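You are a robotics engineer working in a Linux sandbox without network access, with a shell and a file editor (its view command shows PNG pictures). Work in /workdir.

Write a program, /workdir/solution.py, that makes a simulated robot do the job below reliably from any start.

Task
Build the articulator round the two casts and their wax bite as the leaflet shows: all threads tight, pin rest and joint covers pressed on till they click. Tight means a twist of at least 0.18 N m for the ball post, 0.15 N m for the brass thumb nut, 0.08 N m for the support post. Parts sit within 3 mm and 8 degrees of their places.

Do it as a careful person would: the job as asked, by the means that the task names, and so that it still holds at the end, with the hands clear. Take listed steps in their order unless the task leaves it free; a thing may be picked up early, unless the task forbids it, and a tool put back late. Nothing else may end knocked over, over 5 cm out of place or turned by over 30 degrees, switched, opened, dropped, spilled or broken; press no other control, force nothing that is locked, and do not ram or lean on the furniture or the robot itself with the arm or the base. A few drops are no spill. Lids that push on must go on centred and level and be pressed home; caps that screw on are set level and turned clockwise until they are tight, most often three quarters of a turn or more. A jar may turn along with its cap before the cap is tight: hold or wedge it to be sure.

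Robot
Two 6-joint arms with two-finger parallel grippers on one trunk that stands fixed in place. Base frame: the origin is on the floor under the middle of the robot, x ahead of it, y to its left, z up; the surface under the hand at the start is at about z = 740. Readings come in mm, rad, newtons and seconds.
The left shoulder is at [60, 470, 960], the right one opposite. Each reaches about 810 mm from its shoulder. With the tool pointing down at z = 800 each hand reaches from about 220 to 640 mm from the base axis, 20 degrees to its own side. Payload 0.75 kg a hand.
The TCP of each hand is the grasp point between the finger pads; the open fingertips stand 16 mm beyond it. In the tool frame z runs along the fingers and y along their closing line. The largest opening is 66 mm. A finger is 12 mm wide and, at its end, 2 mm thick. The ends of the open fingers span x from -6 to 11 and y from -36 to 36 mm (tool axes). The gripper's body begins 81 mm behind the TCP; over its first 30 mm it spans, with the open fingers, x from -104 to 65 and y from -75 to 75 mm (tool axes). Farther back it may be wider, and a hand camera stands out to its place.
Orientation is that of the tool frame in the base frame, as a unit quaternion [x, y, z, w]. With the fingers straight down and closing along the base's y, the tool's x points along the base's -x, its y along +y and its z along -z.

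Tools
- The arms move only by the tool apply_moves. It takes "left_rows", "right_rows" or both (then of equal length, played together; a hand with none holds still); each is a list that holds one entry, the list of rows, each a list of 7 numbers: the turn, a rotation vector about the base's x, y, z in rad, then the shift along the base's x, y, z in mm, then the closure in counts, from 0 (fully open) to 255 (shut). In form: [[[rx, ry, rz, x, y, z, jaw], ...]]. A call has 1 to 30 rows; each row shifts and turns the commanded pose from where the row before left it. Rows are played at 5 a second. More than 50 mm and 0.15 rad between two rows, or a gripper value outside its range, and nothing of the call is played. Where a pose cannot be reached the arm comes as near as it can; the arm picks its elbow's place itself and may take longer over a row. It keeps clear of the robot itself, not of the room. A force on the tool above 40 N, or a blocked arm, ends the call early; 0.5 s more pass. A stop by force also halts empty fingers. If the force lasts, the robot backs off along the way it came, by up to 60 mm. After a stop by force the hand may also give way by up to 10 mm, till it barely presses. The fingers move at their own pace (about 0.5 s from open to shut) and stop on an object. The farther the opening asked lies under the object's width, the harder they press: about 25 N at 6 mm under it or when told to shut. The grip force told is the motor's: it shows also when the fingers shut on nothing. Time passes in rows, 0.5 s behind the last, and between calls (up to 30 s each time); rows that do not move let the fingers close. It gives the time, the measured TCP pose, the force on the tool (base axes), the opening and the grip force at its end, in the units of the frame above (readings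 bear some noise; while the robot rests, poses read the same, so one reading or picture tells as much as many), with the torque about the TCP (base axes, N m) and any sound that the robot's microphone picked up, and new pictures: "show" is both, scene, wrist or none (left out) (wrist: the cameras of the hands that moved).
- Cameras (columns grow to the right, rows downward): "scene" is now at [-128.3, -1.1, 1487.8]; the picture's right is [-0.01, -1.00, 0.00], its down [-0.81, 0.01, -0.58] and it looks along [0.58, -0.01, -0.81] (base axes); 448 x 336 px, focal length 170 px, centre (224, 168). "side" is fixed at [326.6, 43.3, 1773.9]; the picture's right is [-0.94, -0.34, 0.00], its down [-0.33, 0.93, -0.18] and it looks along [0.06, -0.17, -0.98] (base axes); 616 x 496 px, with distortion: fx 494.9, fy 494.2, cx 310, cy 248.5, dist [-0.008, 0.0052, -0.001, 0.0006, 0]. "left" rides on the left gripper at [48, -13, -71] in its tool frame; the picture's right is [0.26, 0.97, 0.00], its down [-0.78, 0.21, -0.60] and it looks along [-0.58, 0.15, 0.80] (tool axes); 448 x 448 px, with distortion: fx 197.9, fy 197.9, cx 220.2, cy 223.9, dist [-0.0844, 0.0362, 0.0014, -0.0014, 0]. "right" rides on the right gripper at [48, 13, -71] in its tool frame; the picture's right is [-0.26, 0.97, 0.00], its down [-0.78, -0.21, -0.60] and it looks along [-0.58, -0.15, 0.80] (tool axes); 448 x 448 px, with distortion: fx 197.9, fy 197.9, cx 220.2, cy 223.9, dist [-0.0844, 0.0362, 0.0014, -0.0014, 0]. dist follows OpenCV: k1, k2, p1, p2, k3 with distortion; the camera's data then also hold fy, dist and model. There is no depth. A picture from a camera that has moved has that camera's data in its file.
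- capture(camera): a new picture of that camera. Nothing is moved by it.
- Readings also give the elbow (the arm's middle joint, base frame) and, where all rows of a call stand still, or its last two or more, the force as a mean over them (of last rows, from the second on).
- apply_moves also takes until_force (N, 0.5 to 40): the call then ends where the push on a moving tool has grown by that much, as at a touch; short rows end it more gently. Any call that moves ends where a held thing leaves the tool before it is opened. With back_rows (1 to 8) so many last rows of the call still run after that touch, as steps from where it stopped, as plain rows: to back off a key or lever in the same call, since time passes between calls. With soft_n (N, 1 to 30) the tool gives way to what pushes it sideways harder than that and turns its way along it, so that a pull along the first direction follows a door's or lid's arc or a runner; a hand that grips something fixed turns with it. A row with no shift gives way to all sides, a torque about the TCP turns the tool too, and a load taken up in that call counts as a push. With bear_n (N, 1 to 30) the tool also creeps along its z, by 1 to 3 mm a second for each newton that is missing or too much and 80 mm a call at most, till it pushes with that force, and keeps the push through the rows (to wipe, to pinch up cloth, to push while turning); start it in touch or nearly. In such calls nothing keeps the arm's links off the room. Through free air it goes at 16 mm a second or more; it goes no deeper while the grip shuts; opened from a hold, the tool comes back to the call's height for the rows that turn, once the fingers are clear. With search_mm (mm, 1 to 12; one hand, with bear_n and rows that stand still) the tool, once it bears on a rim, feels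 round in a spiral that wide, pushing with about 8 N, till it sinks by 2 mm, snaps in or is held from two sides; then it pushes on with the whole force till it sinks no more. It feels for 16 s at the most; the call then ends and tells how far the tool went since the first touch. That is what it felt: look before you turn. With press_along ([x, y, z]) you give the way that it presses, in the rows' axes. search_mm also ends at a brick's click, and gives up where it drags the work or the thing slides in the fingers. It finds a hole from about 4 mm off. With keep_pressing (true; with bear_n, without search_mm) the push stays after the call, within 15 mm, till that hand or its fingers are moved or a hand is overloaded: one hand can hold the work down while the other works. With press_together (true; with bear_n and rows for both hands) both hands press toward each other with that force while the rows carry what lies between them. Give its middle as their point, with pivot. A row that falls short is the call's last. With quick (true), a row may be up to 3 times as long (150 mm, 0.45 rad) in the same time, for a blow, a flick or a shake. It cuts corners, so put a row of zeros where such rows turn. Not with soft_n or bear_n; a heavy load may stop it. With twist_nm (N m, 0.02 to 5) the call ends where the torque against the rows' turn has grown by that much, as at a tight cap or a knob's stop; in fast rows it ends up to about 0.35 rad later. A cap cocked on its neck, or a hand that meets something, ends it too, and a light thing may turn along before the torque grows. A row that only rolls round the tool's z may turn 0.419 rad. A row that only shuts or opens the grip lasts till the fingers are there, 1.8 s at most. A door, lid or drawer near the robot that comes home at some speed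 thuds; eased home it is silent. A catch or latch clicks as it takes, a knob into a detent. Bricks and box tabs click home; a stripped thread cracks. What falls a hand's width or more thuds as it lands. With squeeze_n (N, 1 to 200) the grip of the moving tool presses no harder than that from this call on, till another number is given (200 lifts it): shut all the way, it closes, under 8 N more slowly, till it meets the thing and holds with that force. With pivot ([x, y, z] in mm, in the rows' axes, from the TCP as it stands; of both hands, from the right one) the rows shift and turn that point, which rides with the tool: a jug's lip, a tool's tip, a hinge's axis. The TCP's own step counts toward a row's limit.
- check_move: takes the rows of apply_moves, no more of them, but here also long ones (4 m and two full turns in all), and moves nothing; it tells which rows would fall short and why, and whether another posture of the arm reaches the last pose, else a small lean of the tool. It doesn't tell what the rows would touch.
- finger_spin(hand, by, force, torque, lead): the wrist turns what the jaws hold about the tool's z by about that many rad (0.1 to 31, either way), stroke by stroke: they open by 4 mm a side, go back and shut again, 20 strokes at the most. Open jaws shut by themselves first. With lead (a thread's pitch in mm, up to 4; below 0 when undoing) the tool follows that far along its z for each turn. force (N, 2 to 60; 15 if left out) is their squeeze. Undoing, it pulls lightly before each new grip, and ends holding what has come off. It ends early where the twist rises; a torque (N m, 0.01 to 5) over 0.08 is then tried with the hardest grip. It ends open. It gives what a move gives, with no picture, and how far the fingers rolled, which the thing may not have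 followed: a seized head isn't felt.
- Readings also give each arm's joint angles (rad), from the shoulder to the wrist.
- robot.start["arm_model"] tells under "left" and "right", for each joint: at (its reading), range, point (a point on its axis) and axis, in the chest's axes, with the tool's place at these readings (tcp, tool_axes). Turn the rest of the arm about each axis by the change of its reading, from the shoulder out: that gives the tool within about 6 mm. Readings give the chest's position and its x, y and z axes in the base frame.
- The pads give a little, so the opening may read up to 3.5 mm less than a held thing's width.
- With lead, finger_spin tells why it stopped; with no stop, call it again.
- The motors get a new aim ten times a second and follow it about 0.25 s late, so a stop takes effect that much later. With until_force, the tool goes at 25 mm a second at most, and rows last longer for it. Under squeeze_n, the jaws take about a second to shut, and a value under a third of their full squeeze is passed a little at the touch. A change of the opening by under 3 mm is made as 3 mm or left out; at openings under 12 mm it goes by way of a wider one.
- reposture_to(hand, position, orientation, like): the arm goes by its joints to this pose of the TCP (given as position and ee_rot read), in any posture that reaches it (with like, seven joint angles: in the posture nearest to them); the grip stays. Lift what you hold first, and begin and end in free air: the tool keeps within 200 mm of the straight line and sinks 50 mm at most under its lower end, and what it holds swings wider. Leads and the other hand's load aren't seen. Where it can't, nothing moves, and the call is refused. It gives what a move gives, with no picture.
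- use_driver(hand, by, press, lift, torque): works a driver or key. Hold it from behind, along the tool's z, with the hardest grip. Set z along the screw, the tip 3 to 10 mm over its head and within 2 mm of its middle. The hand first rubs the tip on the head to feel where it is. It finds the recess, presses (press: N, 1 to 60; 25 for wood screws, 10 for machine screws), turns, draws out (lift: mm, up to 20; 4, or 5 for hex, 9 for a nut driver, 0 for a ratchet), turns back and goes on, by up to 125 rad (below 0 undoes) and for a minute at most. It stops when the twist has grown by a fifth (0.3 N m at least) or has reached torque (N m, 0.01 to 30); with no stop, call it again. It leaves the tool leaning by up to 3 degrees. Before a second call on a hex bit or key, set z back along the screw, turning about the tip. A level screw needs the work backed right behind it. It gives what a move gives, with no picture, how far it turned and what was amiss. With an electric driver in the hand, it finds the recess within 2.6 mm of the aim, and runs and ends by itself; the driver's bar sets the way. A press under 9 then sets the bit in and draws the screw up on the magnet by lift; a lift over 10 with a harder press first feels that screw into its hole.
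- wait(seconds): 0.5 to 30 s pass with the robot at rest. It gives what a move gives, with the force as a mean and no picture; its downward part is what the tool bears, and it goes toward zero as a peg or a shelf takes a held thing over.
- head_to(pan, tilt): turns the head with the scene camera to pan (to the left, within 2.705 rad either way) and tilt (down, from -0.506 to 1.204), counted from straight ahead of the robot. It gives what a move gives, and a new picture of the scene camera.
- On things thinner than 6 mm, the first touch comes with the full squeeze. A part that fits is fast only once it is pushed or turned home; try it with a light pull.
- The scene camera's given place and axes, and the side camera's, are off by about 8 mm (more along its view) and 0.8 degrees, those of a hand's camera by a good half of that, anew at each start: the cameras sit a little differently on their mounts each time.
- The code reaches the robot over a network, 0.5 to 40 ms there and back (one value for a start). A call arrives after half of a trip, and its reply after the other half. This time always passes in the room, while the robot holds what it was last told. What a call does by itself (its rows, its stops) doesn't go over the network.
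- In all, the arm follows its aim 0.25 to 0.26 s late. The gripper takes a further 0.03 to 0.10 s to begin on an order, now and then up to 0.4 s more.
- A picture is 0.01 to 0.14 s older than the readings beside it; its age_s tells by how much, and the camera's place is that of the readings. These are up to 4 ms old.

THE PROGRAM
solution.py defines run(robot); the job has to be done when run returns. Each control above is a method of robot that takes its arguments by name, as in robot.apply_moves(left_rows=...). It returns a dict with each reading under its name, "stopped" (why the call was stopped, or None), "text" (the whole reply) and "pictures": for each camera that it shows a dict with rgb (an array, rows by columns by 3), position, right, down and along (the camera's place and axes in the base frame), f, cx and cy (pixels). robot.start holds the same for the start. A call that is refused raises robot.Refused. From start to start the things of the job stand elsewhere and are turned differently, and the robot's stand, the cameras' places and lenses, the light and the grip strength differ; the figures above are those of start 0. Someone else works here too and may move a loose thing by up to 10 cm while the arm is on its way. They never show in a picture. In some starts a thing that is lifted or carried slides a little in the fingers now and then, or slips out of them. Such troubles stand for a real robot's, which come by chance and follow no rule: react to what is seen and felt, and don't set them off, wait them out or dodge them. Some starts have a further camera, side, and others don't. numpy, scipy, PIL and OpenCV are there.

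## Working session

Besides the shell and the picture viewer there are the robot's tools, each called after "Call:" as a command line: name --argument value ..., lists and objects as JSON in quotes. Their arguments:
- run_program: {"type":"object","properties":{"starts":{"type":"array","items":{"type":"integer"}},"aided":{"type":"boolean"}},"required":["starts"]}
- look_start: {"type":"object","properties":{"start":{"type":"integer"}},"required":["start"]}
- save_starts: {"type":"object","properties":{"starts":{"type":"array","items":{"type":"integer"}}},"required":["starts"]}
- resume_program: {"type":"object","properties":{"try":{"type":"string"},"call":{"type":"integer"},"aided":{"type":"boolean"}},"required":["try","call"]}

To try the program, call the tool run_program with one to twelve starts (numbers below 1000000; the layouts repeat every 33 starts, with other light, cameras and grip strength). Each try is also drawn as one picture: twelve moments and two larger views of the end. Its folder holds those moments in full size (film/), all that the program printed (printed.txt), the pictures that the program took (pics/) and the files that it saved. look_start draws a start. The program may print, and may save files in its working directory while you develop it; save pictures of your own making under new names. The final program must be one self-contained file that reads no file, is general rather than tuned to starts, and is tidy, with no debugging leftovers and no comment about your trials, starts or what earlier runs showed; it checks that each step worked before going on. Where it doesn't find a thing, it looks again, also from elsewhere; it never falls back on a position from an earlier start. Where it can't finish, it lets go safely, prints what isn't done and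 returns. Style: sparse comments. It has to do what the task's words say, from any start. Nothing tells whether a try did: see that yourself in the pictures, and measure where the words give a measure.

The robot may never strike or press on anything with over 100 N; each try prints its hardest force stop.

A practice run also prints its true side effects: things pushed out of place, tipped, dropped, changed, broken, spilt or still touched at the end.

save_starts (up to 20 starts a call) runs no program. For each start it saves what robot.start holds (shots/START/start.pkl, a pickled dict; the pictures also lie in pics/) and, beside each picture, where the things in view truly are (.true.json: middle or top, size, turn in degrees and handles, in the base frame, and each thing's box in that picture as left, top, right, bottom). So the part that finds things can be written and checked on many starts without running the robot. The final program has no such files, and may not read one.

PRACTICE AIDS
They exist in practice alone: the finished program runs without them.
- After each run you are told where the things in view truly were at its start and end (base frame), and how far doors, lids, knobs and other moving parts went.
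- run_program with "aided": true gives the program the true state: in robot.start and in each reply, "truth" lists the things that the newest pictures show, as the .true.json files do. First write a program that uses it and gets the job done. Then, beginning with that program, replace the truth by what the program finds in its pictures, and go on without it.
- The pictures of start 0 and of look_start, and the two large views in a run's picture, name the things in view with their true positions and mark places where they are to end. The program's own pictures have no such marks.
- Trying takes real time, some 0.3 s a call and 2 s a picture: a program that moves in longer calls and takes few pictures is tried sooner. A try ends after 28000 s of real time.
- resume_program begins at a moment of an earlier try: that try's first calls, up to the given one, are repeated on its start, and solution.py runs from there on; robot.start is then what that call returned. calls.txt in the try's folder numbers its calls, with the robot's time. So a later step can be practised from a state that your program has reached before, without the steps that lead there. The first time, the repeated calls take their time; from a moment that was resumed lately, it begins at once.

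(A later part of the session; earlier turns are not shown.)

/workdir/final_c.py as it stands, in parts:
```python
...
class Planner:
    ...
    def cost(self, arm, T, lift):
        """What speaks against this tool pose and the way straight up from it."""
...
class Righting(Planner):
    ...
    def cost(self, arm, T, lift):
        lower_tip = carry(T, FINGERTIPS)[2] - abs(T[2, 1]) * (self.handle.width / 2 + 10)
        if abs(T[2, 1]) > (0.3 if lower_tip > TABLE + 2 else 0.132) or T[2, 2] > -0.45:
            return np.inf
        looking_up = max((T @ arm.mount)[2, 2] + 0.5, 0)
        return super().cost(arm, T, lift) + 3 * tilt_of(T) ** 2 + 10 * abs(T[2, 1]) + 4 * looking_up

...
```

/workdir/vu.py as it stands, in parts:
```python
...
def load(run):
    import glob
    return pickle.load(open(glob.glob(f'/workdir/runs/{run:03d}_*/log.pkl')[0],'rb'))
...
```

```bash
cd /workdir && sed -n 2005,2512p solution.py
```

```text
            if not (parts := blocking()):
                break
            if not self.stage(parts[0], way[-1] @ seat_of(parts[0]), keep_clear, frame):
                self.make_room(parts[0], keep_clear, frame)

    def place_base(self):
        """Draws the base by its pin rest to where the right arm can stand upright over every thread."""
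        def choose():
            planner = Planner(self.belief, rest)
            return planner.plan(right, planner.picks(right, rest.pose), way[-1] @ rest.local)

        base, rest, right = self.base, self.part('rest'), self.arms['right']
        for _ in range(6):
            if 'pop' in self.heard or rest not in self.seated:
                self.seated.pop(rest, None)
                self.fit(STEPS[0])
            if (np.array(reaches(base.pose)) < (THREAD_REACH, NOSE_REACH)).all():
                return
            way = self.base_way()
            self.clear_way(way)
            if self.pick(rest, choose, lift=0) is None:
                break
            if self.in_the_way(way, 5) or np.linalg.norm((base.pose - way[0])[:3, 3]) > 15:
                self.release(right, base)
                self.belief.expect(rest, base, self.seated[rest], spread(0.6, 0.2, 0.2, 90))
                continue
            self.belief.hand_over(rest, base, spread())
            self.belief.hand_over(base, right, spread())
            right.held = base
            self.tow(right, [base.pose] + way[1:])
            self.locate(base)
        raise Trouble('the base is out of reach')

    def towing(self, body, seat):
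        """A plan that draws the upper arm by its boss to where the right hand can take it by its middle."""
        boss, middle, right = Planner(self.belief, body, ARM_BOSS), Planner(self.belief, body), self.arms['right']
        picks = {arm: boss.picks(arm, body.pose) for arm in self.arms.values()}
        others, found = cKDTree(middle.points[:, :2]), []
        for first, length, last in product(range(-30, 61, 15), range(0, 211, 30), range(0, 61, 20)):
            way = trailer_way(body.pose, first * DEG, length, last * DEG)
            swept = np.vstack([carry(T, body.shape.cloud[::11]) for T in way[-1:] + way[1:]])
            if others.query(swept[:, :2])[0].min() > 14 and self.on_bench(carry(way[-1], body.shape.corners)):
                if onward := middle.plan(right, middle.picks(right, way[-1]), seat):
                    found.append((onward.cost + length / 150 + (abs(first) + last) / 60, way))
        for _, way in sorted(found, key=itemgetter(0)):
            plans = filter(None, (boss.plan(arm, picks[arm], way[-1]) for arm in picks))
            if plans := [plan for plan in plans if all(boss.cost(plan.arm, T @ plan.grip, 40) < np.inf for T in way)]:
                return min(plans, key=itemgetter(0))._replace(way=way)
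        return None

    def freeing(self, body):
        """A plan that draws the upper arm by a wing away from the frame, if it has fallen against that."""
        def room(draw):
            return body.shape.distance(carry(inv(body.pose), obstacles - draw))

        if body.gap(self.base) > 10:
            return None
        wings = [Planner(self.belief, body, handle) for handle in ARM_WINGS]
        picks = [(wing, arm, wing.picks(arm, body.pose)) for wing, arm in product(wings, self.arms.values())]
        others, obstacles = cKDTree(wings[0].points[:, :2]), Planner(self.belief, body, skip=[self.base]).points
        for length, heading in product((40, 70, 100, 130), np.arange(0, 360, 15) * DEG):
            draw = rot(Z * heading) @ X * length
            end = pose(rot(Z * yaw_of(body.pose)), [*body.pose[:2, 3], TABLE] + draw)
            cloud = carry(end, body.shape.cloud[::11])
            if others.query(cloud[:, :2])[0].min() > 25 and self.on_bench(cloud):
                if min(room(draw * share) for share in np.linspace(0, 1, 15)) > min(room(0) - 2, 8):
                    if plans := [plan for wing, arm, some in picks if (plan := wing.plan(arm, some, end))]:
                        return min(plans, key=itemgetter(0))._replace(way=[body.pose, end])
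        return None

    def draw_near(self, body, seat):
        plan = self.pick(body, lambda: self.freeing(body) or self.towing(body, seat), lift=0)
        if plan:
            self.tow(plan.arm, [body.pose] + plan.way[1:])
        return bool(plan)

    def make_room(self, body, keep_clear=NOWHERE, also=()):
        """Takes away the nearest neighbour of a part that the fingers can't get at."""
        def distance(other):
            return np.linalg.norm((other.pose - body.pose)[:2, 3])

        for other in sorted(self.loose(), key=distance)[1:4]:
            radii = np.arange(35, distance(other) + 45, 20)
            around = np.vstack([keep_clear, *(circle(r, *body.pose[:2, 3]) for r in radii)])
            if other.kind not in HOLDERS and not other.fallen and distance(other) < 160:
                if self.stage(other, self.base.pose @ seat_of(other), around, also):
                    return
        raise Trouble(f'the {body.kind} cannot be got at')

    def stand_up(self, body):
        """Turns a part that has fallen upright again."""
        def choose():
            ends = [Handle(0, 0, body.shape.height, 1)] * int(body.shape.height < 45)
            plans = (Righting(self.belief, body, handle).next_move() for handle in [None, *ends])
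            return next(filter(None, plans), None)

        for _ in range(8):
            self.examine(body)
            if body.pose[2, 2] > 0.97:
                body.fallen = False
                return
            if plan := self.pick(body, choose, lift=45):
                self.put_down(plan.arm, plan.way[-1])
            else:
                self.make_room(body)
        raise Trouble(f'the {body.kind} could not be stood up again')

    def fetch(self, step, body):
        """Takes the part for a step in hand, by way of a free spot where no grip suits both ends."""
        def choose():
            planner, upright, seat = Planner(self.belief, body), step.kind in SCREWED, self.base.pose @ step.seat
            plans = [planner.plan(arm, planner.picks(arm, body.pose, upright), seat, step.entry + 20)
                     for arm in self.arms.values()]
            return min(filter(None, plans), key=itemgetter(0), default=None)

        for _ in range(5):
            if plan := self.pick(body, choose, lift=step.entry + 15 if body.parent is self.base else 45):
                return plan
            seat = self.base.pose @ step.seat
            if not (step.kind == 'arm' and self.draw_near(body, seat) or self.stage(body, seat)):
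                self.make_room(body)
        raise Trouble(f'the {step.kind} is out of reach')

    def goal(self, step, spin):
        """Where the part belongs, going by where the part that guides it has come to sit."""
        if step.on == 'base':
            return self.base.pose @ step.seat @ spin
        guide = self.last_seated(step.on)
        T = guide.pose @ inv(self.seated[guide]) @ step.seat @ spin
        return pose(rot(Z * yaw_of(T)), carry(T, Z * step.entry) - Z * step.entry) if step.kind == 'pin' else T

    def offset(self, body, goal):
        """How far the part is off its goal: sideways at its worst point, and upward."""
        miss = between(goal, body.pose)
        return np.linalg.norm(miss[:2]) + abs(miss[5]) * LEVERS.get(body.kind, 0), miss[2]

    def steer(self, arm, step, spin, height, lookers=(), **options):
        """Moves the held part to this height over its seat. Tells how far aside and how high it then is."""
        body = arm.held
        self.go(arm, self.tool_for(body, self.goal(step, spin), height), **options)
        for looker in lookers:
            self.look(looker)
        if body.lost or self.base.lost:
            raise Trouble(f'lost sight of the {body.kind} over its seat')
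        return self.offset(body, self.goal(step, spin))

    def sink(self, arm, step, spin, ledge):
        """Lets the part down past a ledge till it is home or rests on something. Returns its height."""
        proud = PROUD.get(step.kind, 0)
        depths = {max(depth, proud - 4.5) for depth in (ledge - 3.5, ledge - 7, *np.arange(ledge - 13, -13, -8))}
        for depth in sorted(depths, reverse=True):
            _, height = self.steer(arm, step, spin, depth, pace=1.5 if depth > ledge - 14 else 3, last=1.5, free=False)
            if step.kind == 'pillar' and step.entry - 18 < height < step.entry - 8:
                self.set_jaws(arm, 0, squeeze_n=LIGHT_GRIP)  # Held lightly, it lines itself up with its rod.
            sliding = step.kind in ('pillar', 'pin') and height < step.entry - 8
            if height < proud + 0.8 or height > depth + (12 if sliding else 3.6 if depth < ledge - 4 else 6):
                break
        return height

    def insert(self, arm, step, spin):
        """Lets the held part down onto its seat. Where it catches, it is lifted and aimed anew, a little aside."""
        body, ledge, proud = arm.held, step.entry, PROUD.get(step.kind, 0)
        self.travel(arm, self.tool_for(body, self.goal(step, spin), ledge + 18))
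        for attempt, degrees in enumerate((0, 0, 1.5, -1.5, 0, 0, 3, -3, 0)):
            free, reach = ledge == step.entry, max(attempt - 1, 0) ** 0.5
            twist = degrees * DEG * (1 if step.kind in STACK else 0.15)
            aim = spin @ pose(rot(Z * twist), rot(Z * 2.4 * attempt) @ X * 0.45 * reach)
            for tolerance in (0.5, 0.6, 0.7, 0.85, 1.0, 1.3)[:None if free else 2]:
                if self.steer(arm, step, aim, ledge + 5, pace=5, look=True, free=free)[0] < tolerance:
                    break
            height = self.sink(arm, step, aim, ledge)
            if height < proud + min(3, (step.entry - proud) / 2):
                return
            ledge = step.entry if height > step.entry - 4 or attempt % 3 == 2 else height
            self.belief.loosen(body, spread(0.3, 0.7, 0.3, 0.5))
            self.belief.swing(body, 1 * (step.kind == 'pillar'))
            self.shake(0.25)
            self.steer(arm, step, aim, ledge + 9 if ledge == step.entry else ledge + 4, pace=5, last=2, free=False)
            if step.kind in BOSSES:
                self.belief.loosen(body, spread(spin=1.5))
                self.look(arm).spin(body, 0.3)
        if step.kind == 'red':
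            body.local, body.home = body.local @ turn(Z, np.pi / 2), body.home @ turn(Z, np.pi / 2)
        raise Trouble(f'the {step.kind} would not go on')

    def watch(self, worker, goal, height):
        """Brings the idle hand's camera beside a hole at that height over a goal, out of the worker's way."""
        arm = next(arm for arm in self.arms.values() if arm is not worker)
        hand = [carry(self.tool_for(worker.held, goal, lift), HAND_CLOUD) for lift in range(0, height + 40, 15)]
        points, mouth = np.vstack([Planner(self.belief, None).points, *hand]), carry(goal, Z * height)
        outward = unit((mouth - SHOULDER[arm.side]) * (1, 1, 0))
        arm.jaw = 0
        for distance, lean in product(range(60, 260, 10), (30, 20, 10)):
            T = pose(downward(np.arctan2(outward[1], outward[0]), lean * DEG), mouth - distance * outward)
            if (q := arm.joints_at(T)) is not None and (q > JOINT_MIN + 0.1).all() and self.room(arm, T, points) > 22:
                self.travel(arm, T, look=False)
                return [arm]
        return []

    def feed(self, arm, step, spin):
        """Lets the pin in by short steps, watched from two sides, for the upper arm tips under a light push."""
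        body, guide = arm.held, self.last_seated(step.on)
        self.travel(arm, self.tool_for(body, self.goal(step, spin), step.entry + 26))
        watchers = self.watch(arm, self.goal(step, spin), step.entry)
        for _ in range(6):
            self.belief.swing(body, 2)
            self.belief.swing(body, 1, np.cross(Y, body.local[:3, 2]))
            aim = step.entry + 19
            while aim > step.entry - 24:
                self.belief.loosen(guide, spread(0.3, 0.2, 0.6, 0.3) * (aim < step.entry + 4))
                aside, height = self.steer(arm, step, spin, aim, [*watchers, arm], pace=2, free=aim > step.entry)
                if tilt_of(guide.pose) > 1.7 * DEG or aim < step.entry + 2 and (aside > 4 or height > aim + 6):
                    break
                aim -= 0.4 if aside > 1.5 and 3 < aim - step.entry < 8 else 3
            else:
                self.set_jaws(arm, 0, squeeze_n=LIGHT_GRIP)
                if self.sink(arm, step, spin, height) < 4:
                    return
                self.set_jaws(arm, 0, squeeze_n=FULL_GRIP)
            self.steer(arm, step, spin, step.entry + 24, pace=3, last=2, free=False)
            self.belief.loosen(guide, spread(0.5, 1, 2, 0.5))
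        raise Trouble('the pin would not go in')

    def over(self, arm, body, height):
        """The upright tool pose, turned as the hand now is, with the fingertips this high on the part's axis."""
        R = downward(yaw_of(arm.pose @ turn(Y, np.pi)))
        return pose(R, carry(body.pose, (0, 0, height)) - R @ FINGERTIPS)

    def twist(self, arm):
        """The clockwise torque on the tool, from the reading and from the wrist's lag, less the wrist's friction."""
        told = self.reply[arm.side + '_ft_torque'][2]
        if arm.command is not None:
            told = (told + ROLL_STIFFNESS * wrap((joints_for(arm.side, arm.command) - arm.q)[5])) / 2
        return told - ROLL_FRICTION

    def orbit(self, arm, body, angles):
        """Joint readings that turn a gripped part clockwise by these angles, down its thread."""
        centre = body.pose[:3, 3]
        start = shift(*-centre) @ arm.pose
        path = [arm.joints_at(shift(*centre - Z * PITCH * a / (2 * np.pi)) @ turn(Z, -a) @ start) for a in angles]
        if any(q is None for q in path):
            raise Trouble(f'the {body.kind} is out of reach')
        return path

    def stroke(self, arm, body, bearing):
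        """Turns the part as far as the wrist goes, bearing on it. Tells whether it came to a stop."""
        path, limit = self.orbit(arm, body, np.arange(0.13, 2.7 - arm.q[5], 0.13)), STROKE_STOPS[body.kind]
        if bearing > 5:
            self.push(arm, arm.q, bearing, rows=3)
        for some in np.array_split(path, len(path) // 22 + 1):
            self.sync(arm)
            ended = self.play(arm, arm.rows_for(some, arm.jaw, bearing) + self.still(arm, 2), twist_nm=limit)
            if not ended or self.twist(arm) > limit + 0.02:
                return True
        return False

    def roll(self, arm, angle, pace, look=False):
        """Turns the wrist alone."""
        self.sync(arm)
        count = int(abs(angle) / pace) + 1
        arm.command = arm.command @ turn(Z, angle)
        row = [*map(float, arm.command[:3, 2] * angle / count), 0, 0, 0, arm.jaw]
        self.play(arm, [row] * count + self.still(arm, 2), look)

    def regrip(self, arm, body, angle):
        """Lets go of a screwed part and takes it anew with the wrist at this angle."""
        handle = HANDLES[body.kind]
        for _ in range(3):
            self.push(arm, arm.q, 0, rows=2)
            self.set_jaws(arm, handle.width + 22)
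            self.go(arm, self.over(arm, body, handle.tips + 11), pace=6, last=3)
            self.shake(1)
            self.belief.loosen(body, spread(0, 0.7))
            self.roll(arm, angle - arm.q[5], 0.4, look=True)
            self.look(arm)
            for tolerance in (1.0, 1.3, 1.6):
                if self.base.lost:
                    raise Trouble(f'lost sight of the base under the {body.kind}')
                self.go(arm, self.over(arm, body, handle.tips), pace=5, look=True)
                if np.linalg.norm(between(arm.pose, self.over(arm, body, handle.tips))[:3]) < tolerance:
                    break
            self.set_jaws(arm, 0)
            if abs(arm.width + 1 - handle.width) < 2:
                return
        raise Trouble(f'the {body.kind} could not be gripped')

    def tighten(self, arm, needed, bearing):
        """Winds the wrist up against the part in small steps. Returns the twist that it reached."""
        if bearing:
            self.push(arm, arm.q, bearing, rows=3)
        twists = [0]
        while len(twists) < 15 and np.mean(twists[-2:]) < 1.15 * needed + 0.035:
            self.roll(arm, min(0.014 + 0.002 * len(twists), 0.03), 0.1)
            twists.append(self.twist(arm))
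        return np.sort(twists)[-2:].mean()

    def shake(self, size):
        """Allows for the base's sliding and for the play of the keys, which adds up toward the top of the stack."""
        play, shares = size * spread(1, 0, 0, 2.5), {}
        for body in self.belief.bodies:
            if body.parent is self.base and body.kind not in FRAME:
                shares[body] = np.diag(play * min(body.local[2, 3] / 110, 1) * (1, 1, 0, 0, 0, body.kind in STACK))
                self.belief.loosen(body, 0.35 * play)
        self.belief.loosen_together(shares)
        self.belief.loosen(self.base, size * spread(1.5, 0, 0, 1.5))

    def take_on_thread(self, arm, body):
        self.give_way(arm)
        arm.jaw = jaw_for(HANDLES[body.kind].width + 22)
        self.travel(arm, pose(downward(0.7), carry(body.pose, (0, 0, 60))))
        self.regrip(arm, body, -2.7)

    def square_up(self, arm, nut, block):
        """Slackens the gripped nut and turns the stack, which has crept round with it, back by its top block."""
        def choose():
            planner = Planner(self.belief, block)
            return planner.plan(arm, planner.picks(arm, block.pose, upright=True), block.pose)

        self.push(arm, arm.q, STACK_BEARING, rows=3)
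        self.sync(arm)
        path = self.orbit(arm, nut, np.linspace(-0.1, -1.1, 11))
        self.play(arm, arm.rows_for(path, arm.jaw, STACK_BEARING) + self.still(arm, 2))
        self.push(arm, arm.q, 0, rows=2)
        arm.held = nut
        self.shake(0.4)
        self.release(arm, self.base)
        if self.pick(block, choose, lift=0):
            crept = yaw_of(inv(self.base.pose) @ block.pose)
            self.shake(1.5)
            self.follow(arm, self.orbit(arm, block, np.linspace(0, crept - DEG, 8)), free=False)
            self.release(arm, self.base, rise=60)
        self.take_on_thread(arm, nut)

    def drive(self, arm, body):
        """Turns the gripped part in until it stops, and then tight. Tells whether the twist was felt."""
        needed, bearing, twists = TWISTS[body.kind], STACK_BEARING * (body.kind == 'nut'), [0]
        squarings = 2 * (body.kind == 'nut')
        for _ in range(16):
            stopped = self.stroke(arm, body, max(bearing, 4))
            if not stopped and body.local[2, 3] > seat_of(body)[2, 3] + 0.8:
                body.local = shift(z=-0.7) @ body.local
            self.regrip(arm, body, 0 if stopped else -2.7)
            if stopped and squarings and abs(yaw_of(self.last_seated('plaster').local)) > STACK_CREEP:
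                squarings -= 1
                self.square_up(arm, body, self.last_seated('plaster'))
            elif stopped:
                twists.append(self.tighten(arm, needed, bearing))
            if twists[-1] > needed + 0.035 or np.sum(np.array(twists) > 0.7 * needed) > 2:
                break
        self.push(arm, arm.q, 0, rows=2)
        return twists[-1] > needed

    def press(self, arm, forces):
        """Presses down harder and harder, till something clicks."""
        for force in forces:
            if self.clicked or arm.command is None or arm.force[2] > 33:
                break
            self.push(arm, arm.q, force)
        self.push(arm, arm.q, 0, rows=3)

    def press_home(self, arm, body):
        """Presses on a cap with shut fingertips."""
        top = body.shape.height
        self.set_jaws(arm, 0)
        for height in (12, 4):
            self.go(arm, self.over(arm, body, top + height), look=True)
        self.go(arm, self.over(arm, body, top - 4), pace=1.5, last=1.5, free=False)
        self.press(arm, (6, 12, 17, 21, 24, 27))
        self.belief.loosen(body, spread(0.3, 2))
        self.shake(0.4)
        self.go(arm, shift(z=25) @ arm.pose, last=4)
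        self.set_jaws(arm, 45, look=True)
        return self.look(arm)

    def sits(self, view, body, step, spin):
        """Whether the part that was just left is on its seat. In doubt it is looked at from other sides."""
        def on_seat():
            aside, height = self.offset(body, self.goal(step, spin))
            return not body.lost and aside < 5 and height < PROUD.get(step.kind, 0) * (step.kind in CAPS) + 3.3

        arm, above = view.arm, view.arm.pose
        for swing in (0, 0.7, -0.7):
            T = pose(rot(Z * swing) @ above[:3, :3], above[:3, 3] + 15 * Z)
            if swing and Planner(self.belief, body).cost(arm, T, 0) < np.inf:
                self.give_way(arm)
                view = self.travel(arm, T)
            if body.fit is not None and body.fit < body.least_fit:
                view.recover(body)
            else:
                body.lost = False
            if on_seat():
                return True
        body.fallen = body.lost and body.kind in LYING
        if not self.seek(body, 6):
            self.belief.reset(body, self.base, step.seat @ spin, spread(0.5, 1, 0.5, 2))
            body.lost = body.fallen = False
            self.doubts.append(f'the {body.kind} was not seen on its seat')
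            return True
        return on_seat()

    def bring(self, step, body):
        """Brings the part to its seat and keeps hold of it. Returns the arm and the part's spin."""
        if step.kind != 'rest' and len(self.seated) < 5:
            self.place_base()
        plan = self.fetch(step, body)
        self.heard.clear()
        try:
            (self.feed if step.kind == 'pin' else self.insert)(plan.arm, step, plan.spin)
        except Trouble:
            if plan.arm.held is None and self.offset(body, self.goal(step, plan.spin))[0] < 5:
                dropped_in = shift(z=PROUD.get(step.kind, 0)) @ step.seat @ plan.spin
                self.belief.reset(body, self.base, dropped_in, spread(1, 2, 1, 2))
            raise
        return plan.arm, plan.spin

    def set_on(self, step, body):
        """One attempt at a part that is laid or pressed on. Returns its pose on the base."""
        arm, spin = self.bring(step, body)
        if step.kind in CAPS:
            self.press(arm, (8, 13, 17))
        self.shake(0.4)
        view = self.release(arm, self.base)
        for _ in range(3):
            if not self.sits(view, body, step, spin):
                raise Trouble(f'the {step.kind} does not sit')
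            if step.kind not in CAPS or self.clicked:
                break
            view = self.press_home(arm, body)
        if step.kind in CAPS and not self.clicked:
            self.doubts.append(f'the {step.kind} did not click')
        return step.seat @ spin

    def screw_on(self, step, body):
        """One attempt at a screwed part, which may stand on its thread already. Returns its pose on the base."""
        arm = self.arms['right']
        if body.parent is not self.base:
            holder, spin = self.bring(step, body)
            self.belief.hand_over(body, self.base, spread(0.3, 1, 0.5, 0))
            start = inv(self.base.pose) @ shift(z=PROUD[step.kind]) @ self.goal(step, spin)
            self.belief.expect(body, self.base, start, spread(0.3, 1, 0.3, 90))
            if holder is not arm or tilt_of(arm.pose) > 5 * DEG:
                self.release(holder, self.base)
        if arm.held is None:
            self.take_on_thread(arm, body)
        arm.held = None
        if not self.drive(arm, body):
            self.doubts.append(f'the {step.kind} may not be tight')
        arm.held = body
        self.shake(0.4)
        self.release(arm, self.base)
        return step.seat @ turn(Z, yaw_of(body.local))

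    def withdraw(self, step):
        """Lifts the hands out of the work and puts down what they hold."""
        for arm in self.arms.values():
            body = arm.held
            if body is self.base or body is not None and body.pose[2, 3] < TABLE + 4:
                self.release(arm, Bench)
            elif body is not None:
                clear = (self.base.pose @ step.seat)[2, 3] + step.entry + 12 - body.pose[2, 3]
                above = shift(z=np.clip(clear, 3, step.entry + 15)) @ arm.pose
                self.go(arm, self.raised(arm, above, 0), pace=5, last=2, look=True)
                self.put_down(arm, self.spare_place(arm))
            elif way_length(arm.pose, PARKED[arm.side]) > 40:
                self.sync(arm)
                self.set_jaws(arm, min(arm.width + 12, OPEN))
                self.go(arm, self.raised(arm, shift(z=40) @ arm.pose, 0), last=4)

    def fit(self, step):
        body = min(self.loose(step.kind), key=lambda body: np.linalg.norm(body.pose[:3, 3] - SHOULDER['right']))
        for attempts_left in reversed(range(7)):
            try:
                self.locate(self.base)
                self.locate(body)
                for part in self.loose():
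                    if part.fallen and part.parent is Bench:
                        self.stand_up(part)
                self.seated[body] = (self.screw_on if step.kind in SCREWED else self.set_on)(step, body)
                break
            except Trouble as trouble:
                for _ in range(3):
                    with suppress(Trouble):
                        self.withdraw(step)
                        break
                if not attempts_left:
                    raise trouble
                self.base.lost = True  # So it is looked at afresh from above.
        self.belief.loosen(body, spread(0.2, 2, 1, 0))
        self.belief.expect(body, self.base, self.seated[body], spread(0.6, 0.2, 0.2, 3))

    def park(self):
        for arm in self.arms.values():
            with suppress(Trouble):
                if arm.held is None and way_length(arm.pose, PARKED[arm.side]) > 40:
                    self.travel(arm, PARKED[arm.side], look=False)


def run(robot):
    job = Job(robot)
    try:
        job.survey()
        for step in STEPS:
            job.fit(step)
    except (Trouble, robot.Refused) as trouble:
        left = Counter(step.kind for step in STEPS) - Counter(body.kind for body in job.seated)
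        job.doubts.append(f'{trouble}; not fitted: ' + ', '.join(left.elements()))
    job.park()
    print('Not done: ' + '; '.join(job.doubts) if job.doubts else 'The articulator is built.')
```

View /workdir/runs/060_start214/film.png

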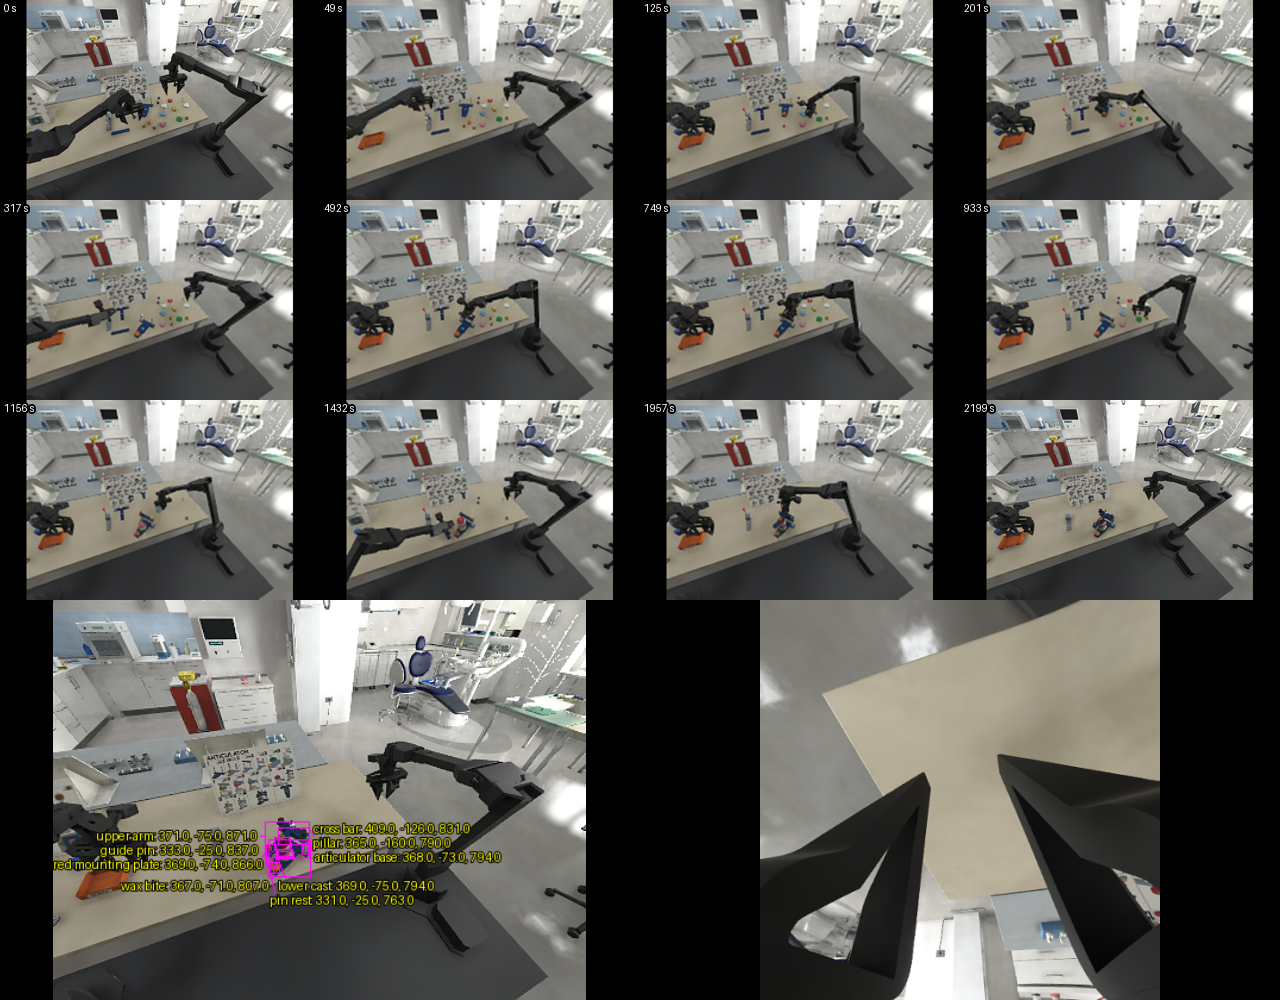

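```bash
cd /workdir && ls runs/060_start214/pics | tail -4; cat $(ls runs/060_start214/pics/*.json | tail -1); echo; for d in runs/060*; do echo "== $d pics $(ls $d/pics/*.png | wc -l) last $(tail -1 $d/calls.txt)"; grep -n wait $d/calls.txt | cut -d: -f2 | awk '{printf "%s@%ss ", $1, $2}'; echo; done; awk '{print $4,$5,$6,$7,$8}' runs/060*/calls.txt | sort | uniq -c
```

```text
997_right.json
997_right.png
999_right.json
999_right.png
{"position": [391.8, -121.7, 965.6], "right": [-0.4404, 0.8971, 0.036], "down": [0.5235, 0.224, 0.8221], "along": [0.7294, 0.3808, -0.5682], "f": 197.9, "cx": 220.2, "cy": 223.9, "fy": 197.9, "dist": [-0.0844, 0.0362, 0.0014, -0.0014, 0], "model": "radial", "age_s": 0.039}
== runs/060_start214 pics 446 last 956 2199.0 s apply_moves
159@393.4s 265@677.1s 344@857.3s 374@908.8s 408@992.2s 475@1155.2s 700@1727.5s 735@1803.1s 
== runs/060_start215 pics 394 last 884 2024.5 s apply_moves
226@546.8s 260@611.2s 292@667.4s 359@838.4s 642@1540.3s 677@1614.8s 746@1782.4s 
== runs/060_start216 pics 369 last 829 1922.7 s apply_moves
234@595.9s 310@777.8s 609@1495.1s 698@1697.0s 
== runs/060_start217 pics 417 last 897 2076.6 s apply_moves
281@694.8s 348@858.1s 644@1568.9s 679@1645.7s 759@1835.8s 
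== runs/060_start218 pics 439 last 951 2199.1 s apply_moves
68@158.8s 180@446.1s 353@857.5s 426@1032.0s 449@1063.0s 511@1196.4s 525@1229.1s 752@1811.4s 816@1968.5s 
== runs/060_start219 pics 361 last 809 1893.3 s apply_moves
256@643.0s 339@826.6s 601@1472.0s 679@1666.1s 
== runs/060_start220 pics 387 last 856 1973.0 s apply_moves
248@615.4s 271@645.7s 343@818.0s 610@1506.2s 707@1728.8s 
== runs/060_start221 pics 379 last 851 1989.9 s apply_moves
257@645.7s 331@817.2s 604@1503.1s 638@1577.6s 717@1758.1s 
== runs/060_start222 pics 405 last 901 2032.2 s apply_moves
270@659.8s 341@827.9s 365@859.3s 633@1525.8s 668@1602.0s 735@1765.3s 
== runs/060_start223 pics 420 last 904 2088.9 s apply_moves
280@657.5s 359@841.9s 631@1551.3s 665@1625.3s 755@1832.8s 
== runs/060_start224 pics 391 last 885 2048.2 s apply_moves
80@206.0s 266@673.0s 342@850.9s 367@889.6s 628@1547.4s 663@1621.8s 743@1807.8s 
== runs/060_start225 pics 426 last 936 2122.7 s apply_moves
263@643.8s 288@679.8s 368@869.2s 666@1598.3s 751@1803.0s 
   9121 apply_moves    
    415 capture    
   1053 reposture_to    
     70 wait    
```

```bash
cd /workdir && cat > w1.py <<'E'
import glob,os,json,cv2,numpy as np,sys
out=[]
for d in sorted(glob.glob('runs/060*')):
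    calls=[l.split() for l in open(d+'/calls.txt')]
    nums=sorted({int(os.path.basename(f).split('_')[0]) for f in glob.glob(d+'/pics/*.png')})
    caps=np.cumsum([c[3]=='capture' for c in calls])
    print(d,len(calls),caps[-1],nums[-1])
    for i,c in enumerate(calls):
        if c[3]=='wait':
            n=i+1+caps[i]
            b=max(k for k in nums if k<n); a=min(k for k in nums if k>n)
            pair=[]
            for k in (b,a):
                im=cv2.imread(glob.glob(f'{d}/pics/{k:03d}_*.png')[0])[::-1,::-1]
                im=cv2.resize(im[110:430,64:384],(160,160),interpolation=cv2.INTER_AREA).copy()
                cv2.putText(im,f'{d[-3:]} c{c[0]} p{k}',(2,12),0,.42,(0,255,255),1);pair.append(im)
            out.append(np.pad(np.hstack(pair),((0,4),(0,6),(0,0))))
while len(out)%6: out.append(out[0]*0)
rows=[np.hstack(out[i:i+6]) for i in range(0,len(out),6)]
cv2.imwrite('v/a.png',np.vstack(rows[:6]));cv2.imwrite('v/b.png',np.vstack(rows[6:]))
E
python w1.py
```

```text
runs/060_start214 956 48 1026
runs/060_start215 884 32 950
runs/060_start216 829 30 895
runs/060_start217 897 31 964
runs/060_start218 951 30 1020
runs/060_start219 809 31 874
runs/060_start220 856 34 923
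runs/060_start221 851 30 917
runs/060_start222 901 48 968
runs/060_start223 904 32 972
runs/060_start224 885 33 953
runs/060_start225 936 36 1004
```

```bash
cd /workdir && cat > w1.py <<'E'
import glob,os,json,cv2,numpy as np,sys
def mapping(d):
    calls=[l.split() for l in open(d+'/calls.txt')]
    nums=sorted({int(os.path.basename(f).split('_')[0]) for f in glob.glob(d+'/pics/*.png')})
    has=np.zeros(len(calls)+200,bool);has[nums]=True
    K=90;cost=np.full(K,1e9);cost[:3]=0;back=[]
    for i,c in enumerate(calls):
        n=i+1+np.arange(K)
        stay=cost;step=np.r_[1e9,cost[:-1]]+has[n-1]*1.0+0.01
        back.append(step<stay);cost=np.minimum(stay,step)
        if c[3]=='capture':cost=cost+~has[n]
        elif c[3]!='apply_moves':cost=cost+has[n]
    k=int(np.argmin(cost[:nums[-1]-len(calls)+6]));best=cost[k];m=[]
    for i in range(len(calls)-1,-1,-1):
        m.append(i+1+k);k-=int(back[i][k])
    return calls,nums,m[::-1],best
if __name__=='__main__':
  out=[]
  for d in sorted(glob.glob('runs/060*')):
    calls,nums,m,best=mapping(d)
    print(d,round(best,2),[m[i]-i-1 for i in range(0,len(m),80)])
    for i,c in enumerate(calls):
        if c[3]=='wait':
            n=m[i]
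            b=max(k for k in nums if k<n); a=min(k for k in nums if k>n)
            pair=[]
            for k in (b,a):
                im=cv2.imread(glob.glob(f'{d}/pics/{k:03d}_*.png')[0])[::-1,::-1]
                im=cv2.resize(im[110:430,64:384],(160,160),interpolation=cv2.INTER_AREA).copy()
                cv2.putText(im,f'{d[-3:]} c{c[0]} p{k}',(2,12),0,.42,(0,255,255),1);pair.append(im)
            out.append(np.pad(np.hstack(pair),((0,4),(0,6),(0,0))))
  while len(out)%6: out.append(out[0]*0)
  rows=[np.hstack(out[i:i+6]) for i in range(0,len(out),6)]
  cv2.imwrite('v/a.png',np.vstack(rows[:6]));cv2.imwrite('v/b.png',np.vstack(rows[6:]))
E
python w1.py
```

```text
runs/060_start214 0.7 [3, 29, 40, 51, 55, 56, 60, 63, 68, 68, 70, 71]
runs/060_start215 0.66 [3, 28, 39, 48, 52, 54, 57, 60, 64, 66, 67, 68]
runs/060_start216 0.66 [3, 29, 40, 47, 52, 56, 59, 64, 64, 66, 67]
runs/060_start217 0.67 [3, 27, 39, 50, 53, 55, 59, 62, 65, 67, 68, 69]
runs/060_start218 0.69 [3, 26, 39, 47, 54, 58, 60, 62, 64, 68, 69, 70]
runs/060_start219 0.65 [3, 28, 40, 48, 53, 55, 58, 63, 64, 66, 67]
runs/060_start220 0.67 [3, 26, 48, 49, 53, 56, 60, 65, 65, 67, 68]
runs/060_start221 0.66 [3, 27, 39, 48, 52, 55, 59, 64, 65, 66, 67]
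runs/060_start222 0.67 [3, 26, 39, 49, 53, 55, 59, 64, 64, 67, 68, 69]
runs/060_start223 0.68 [3, 28, 40, 47, 53, 56, 59, 64, 65, 68, 68, 69]
runs/060_start224 0.68 [3, 28, 41, 50, 55, 57, 59, 65, 65, 68, 69, 70]
runs/060_start225 0.68 [3, 28, 38, 49, 50, 55, 57, 61, 65, 68, 68, 69]
```

View /workdir/v/a.png

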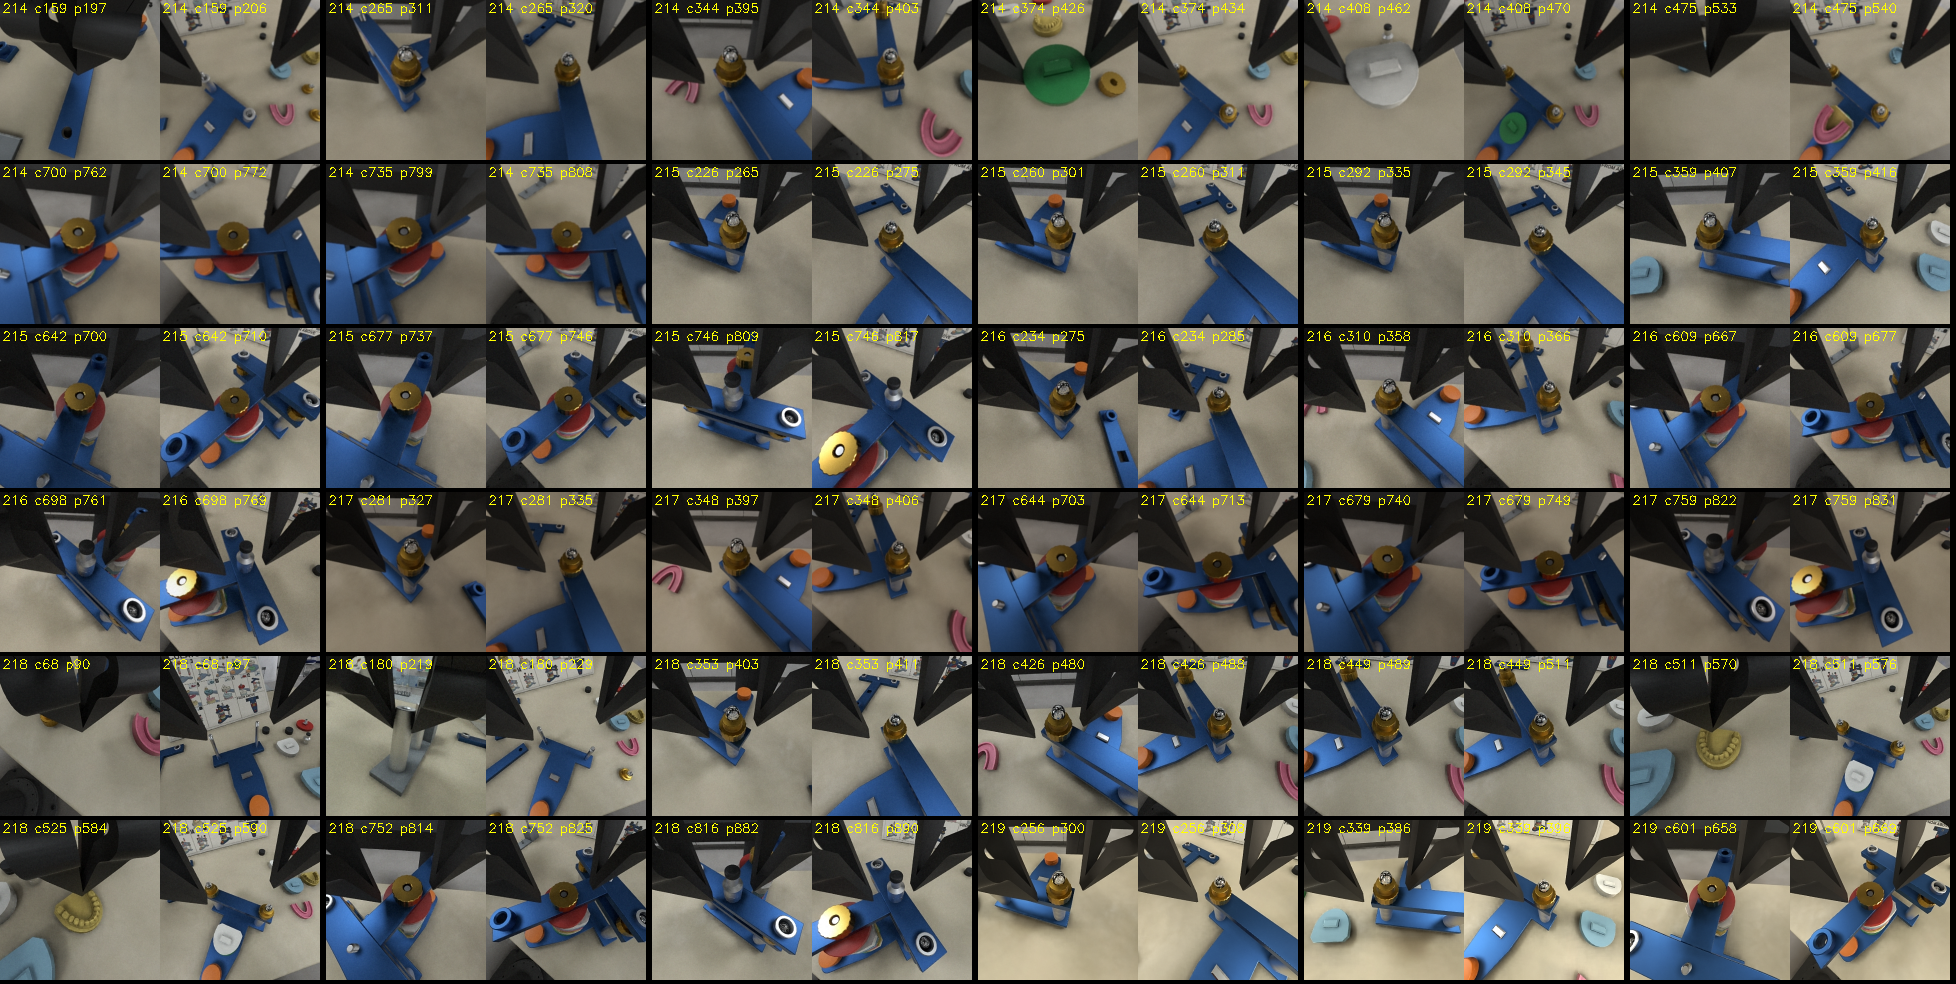

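View /workdir/v/b.png

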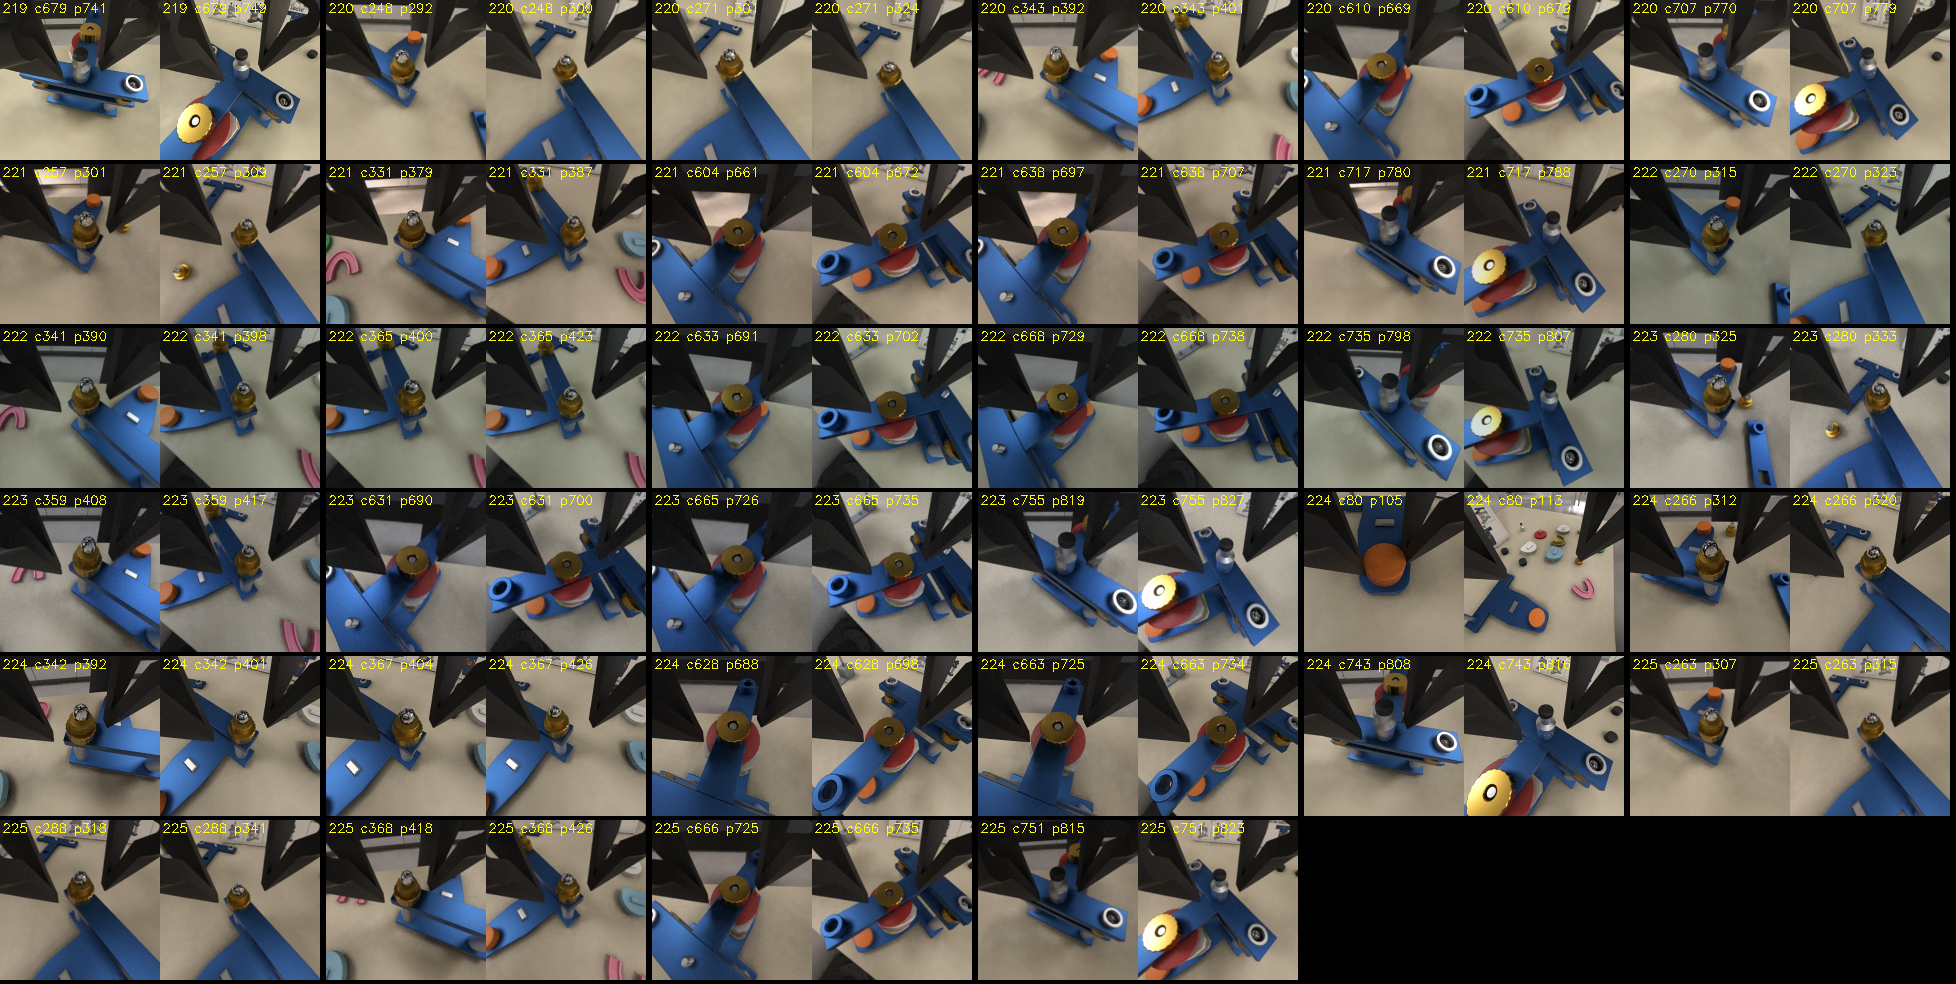

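```bash
cd /workdir && cat > w2.py <<'E'
import glob,os,json,cv2,numpy as np
out=[]
for d in sorted(glob.glob('runs/060*')):
    fs=sorted(glob.glob(d+'/pics/*.json'),key=lambda f:int(os.path.basename(f).split('_')[0]))
    P=np.array([json.load(open(f))['position'] for f in fs])
    i=len(fs)-1
    while P[i,2]>905: i-=1
    while P[i,2]<935: i-=1
    a=cv2.imread(fs[i][:-4]+'png')[::-1,::-1].copy();cv2.putText(a,d[9:]+' '+os.path.basename(fs[i]),(5,20),0,.6,(0,255,255),2);out.append(a)
cv2.imwrite('v/a.png',np.vstack([np.hstack(out[i:i+4]) for i in range(0,len(out),4)]))
E
python w2.py
```

```text
(no output)
```

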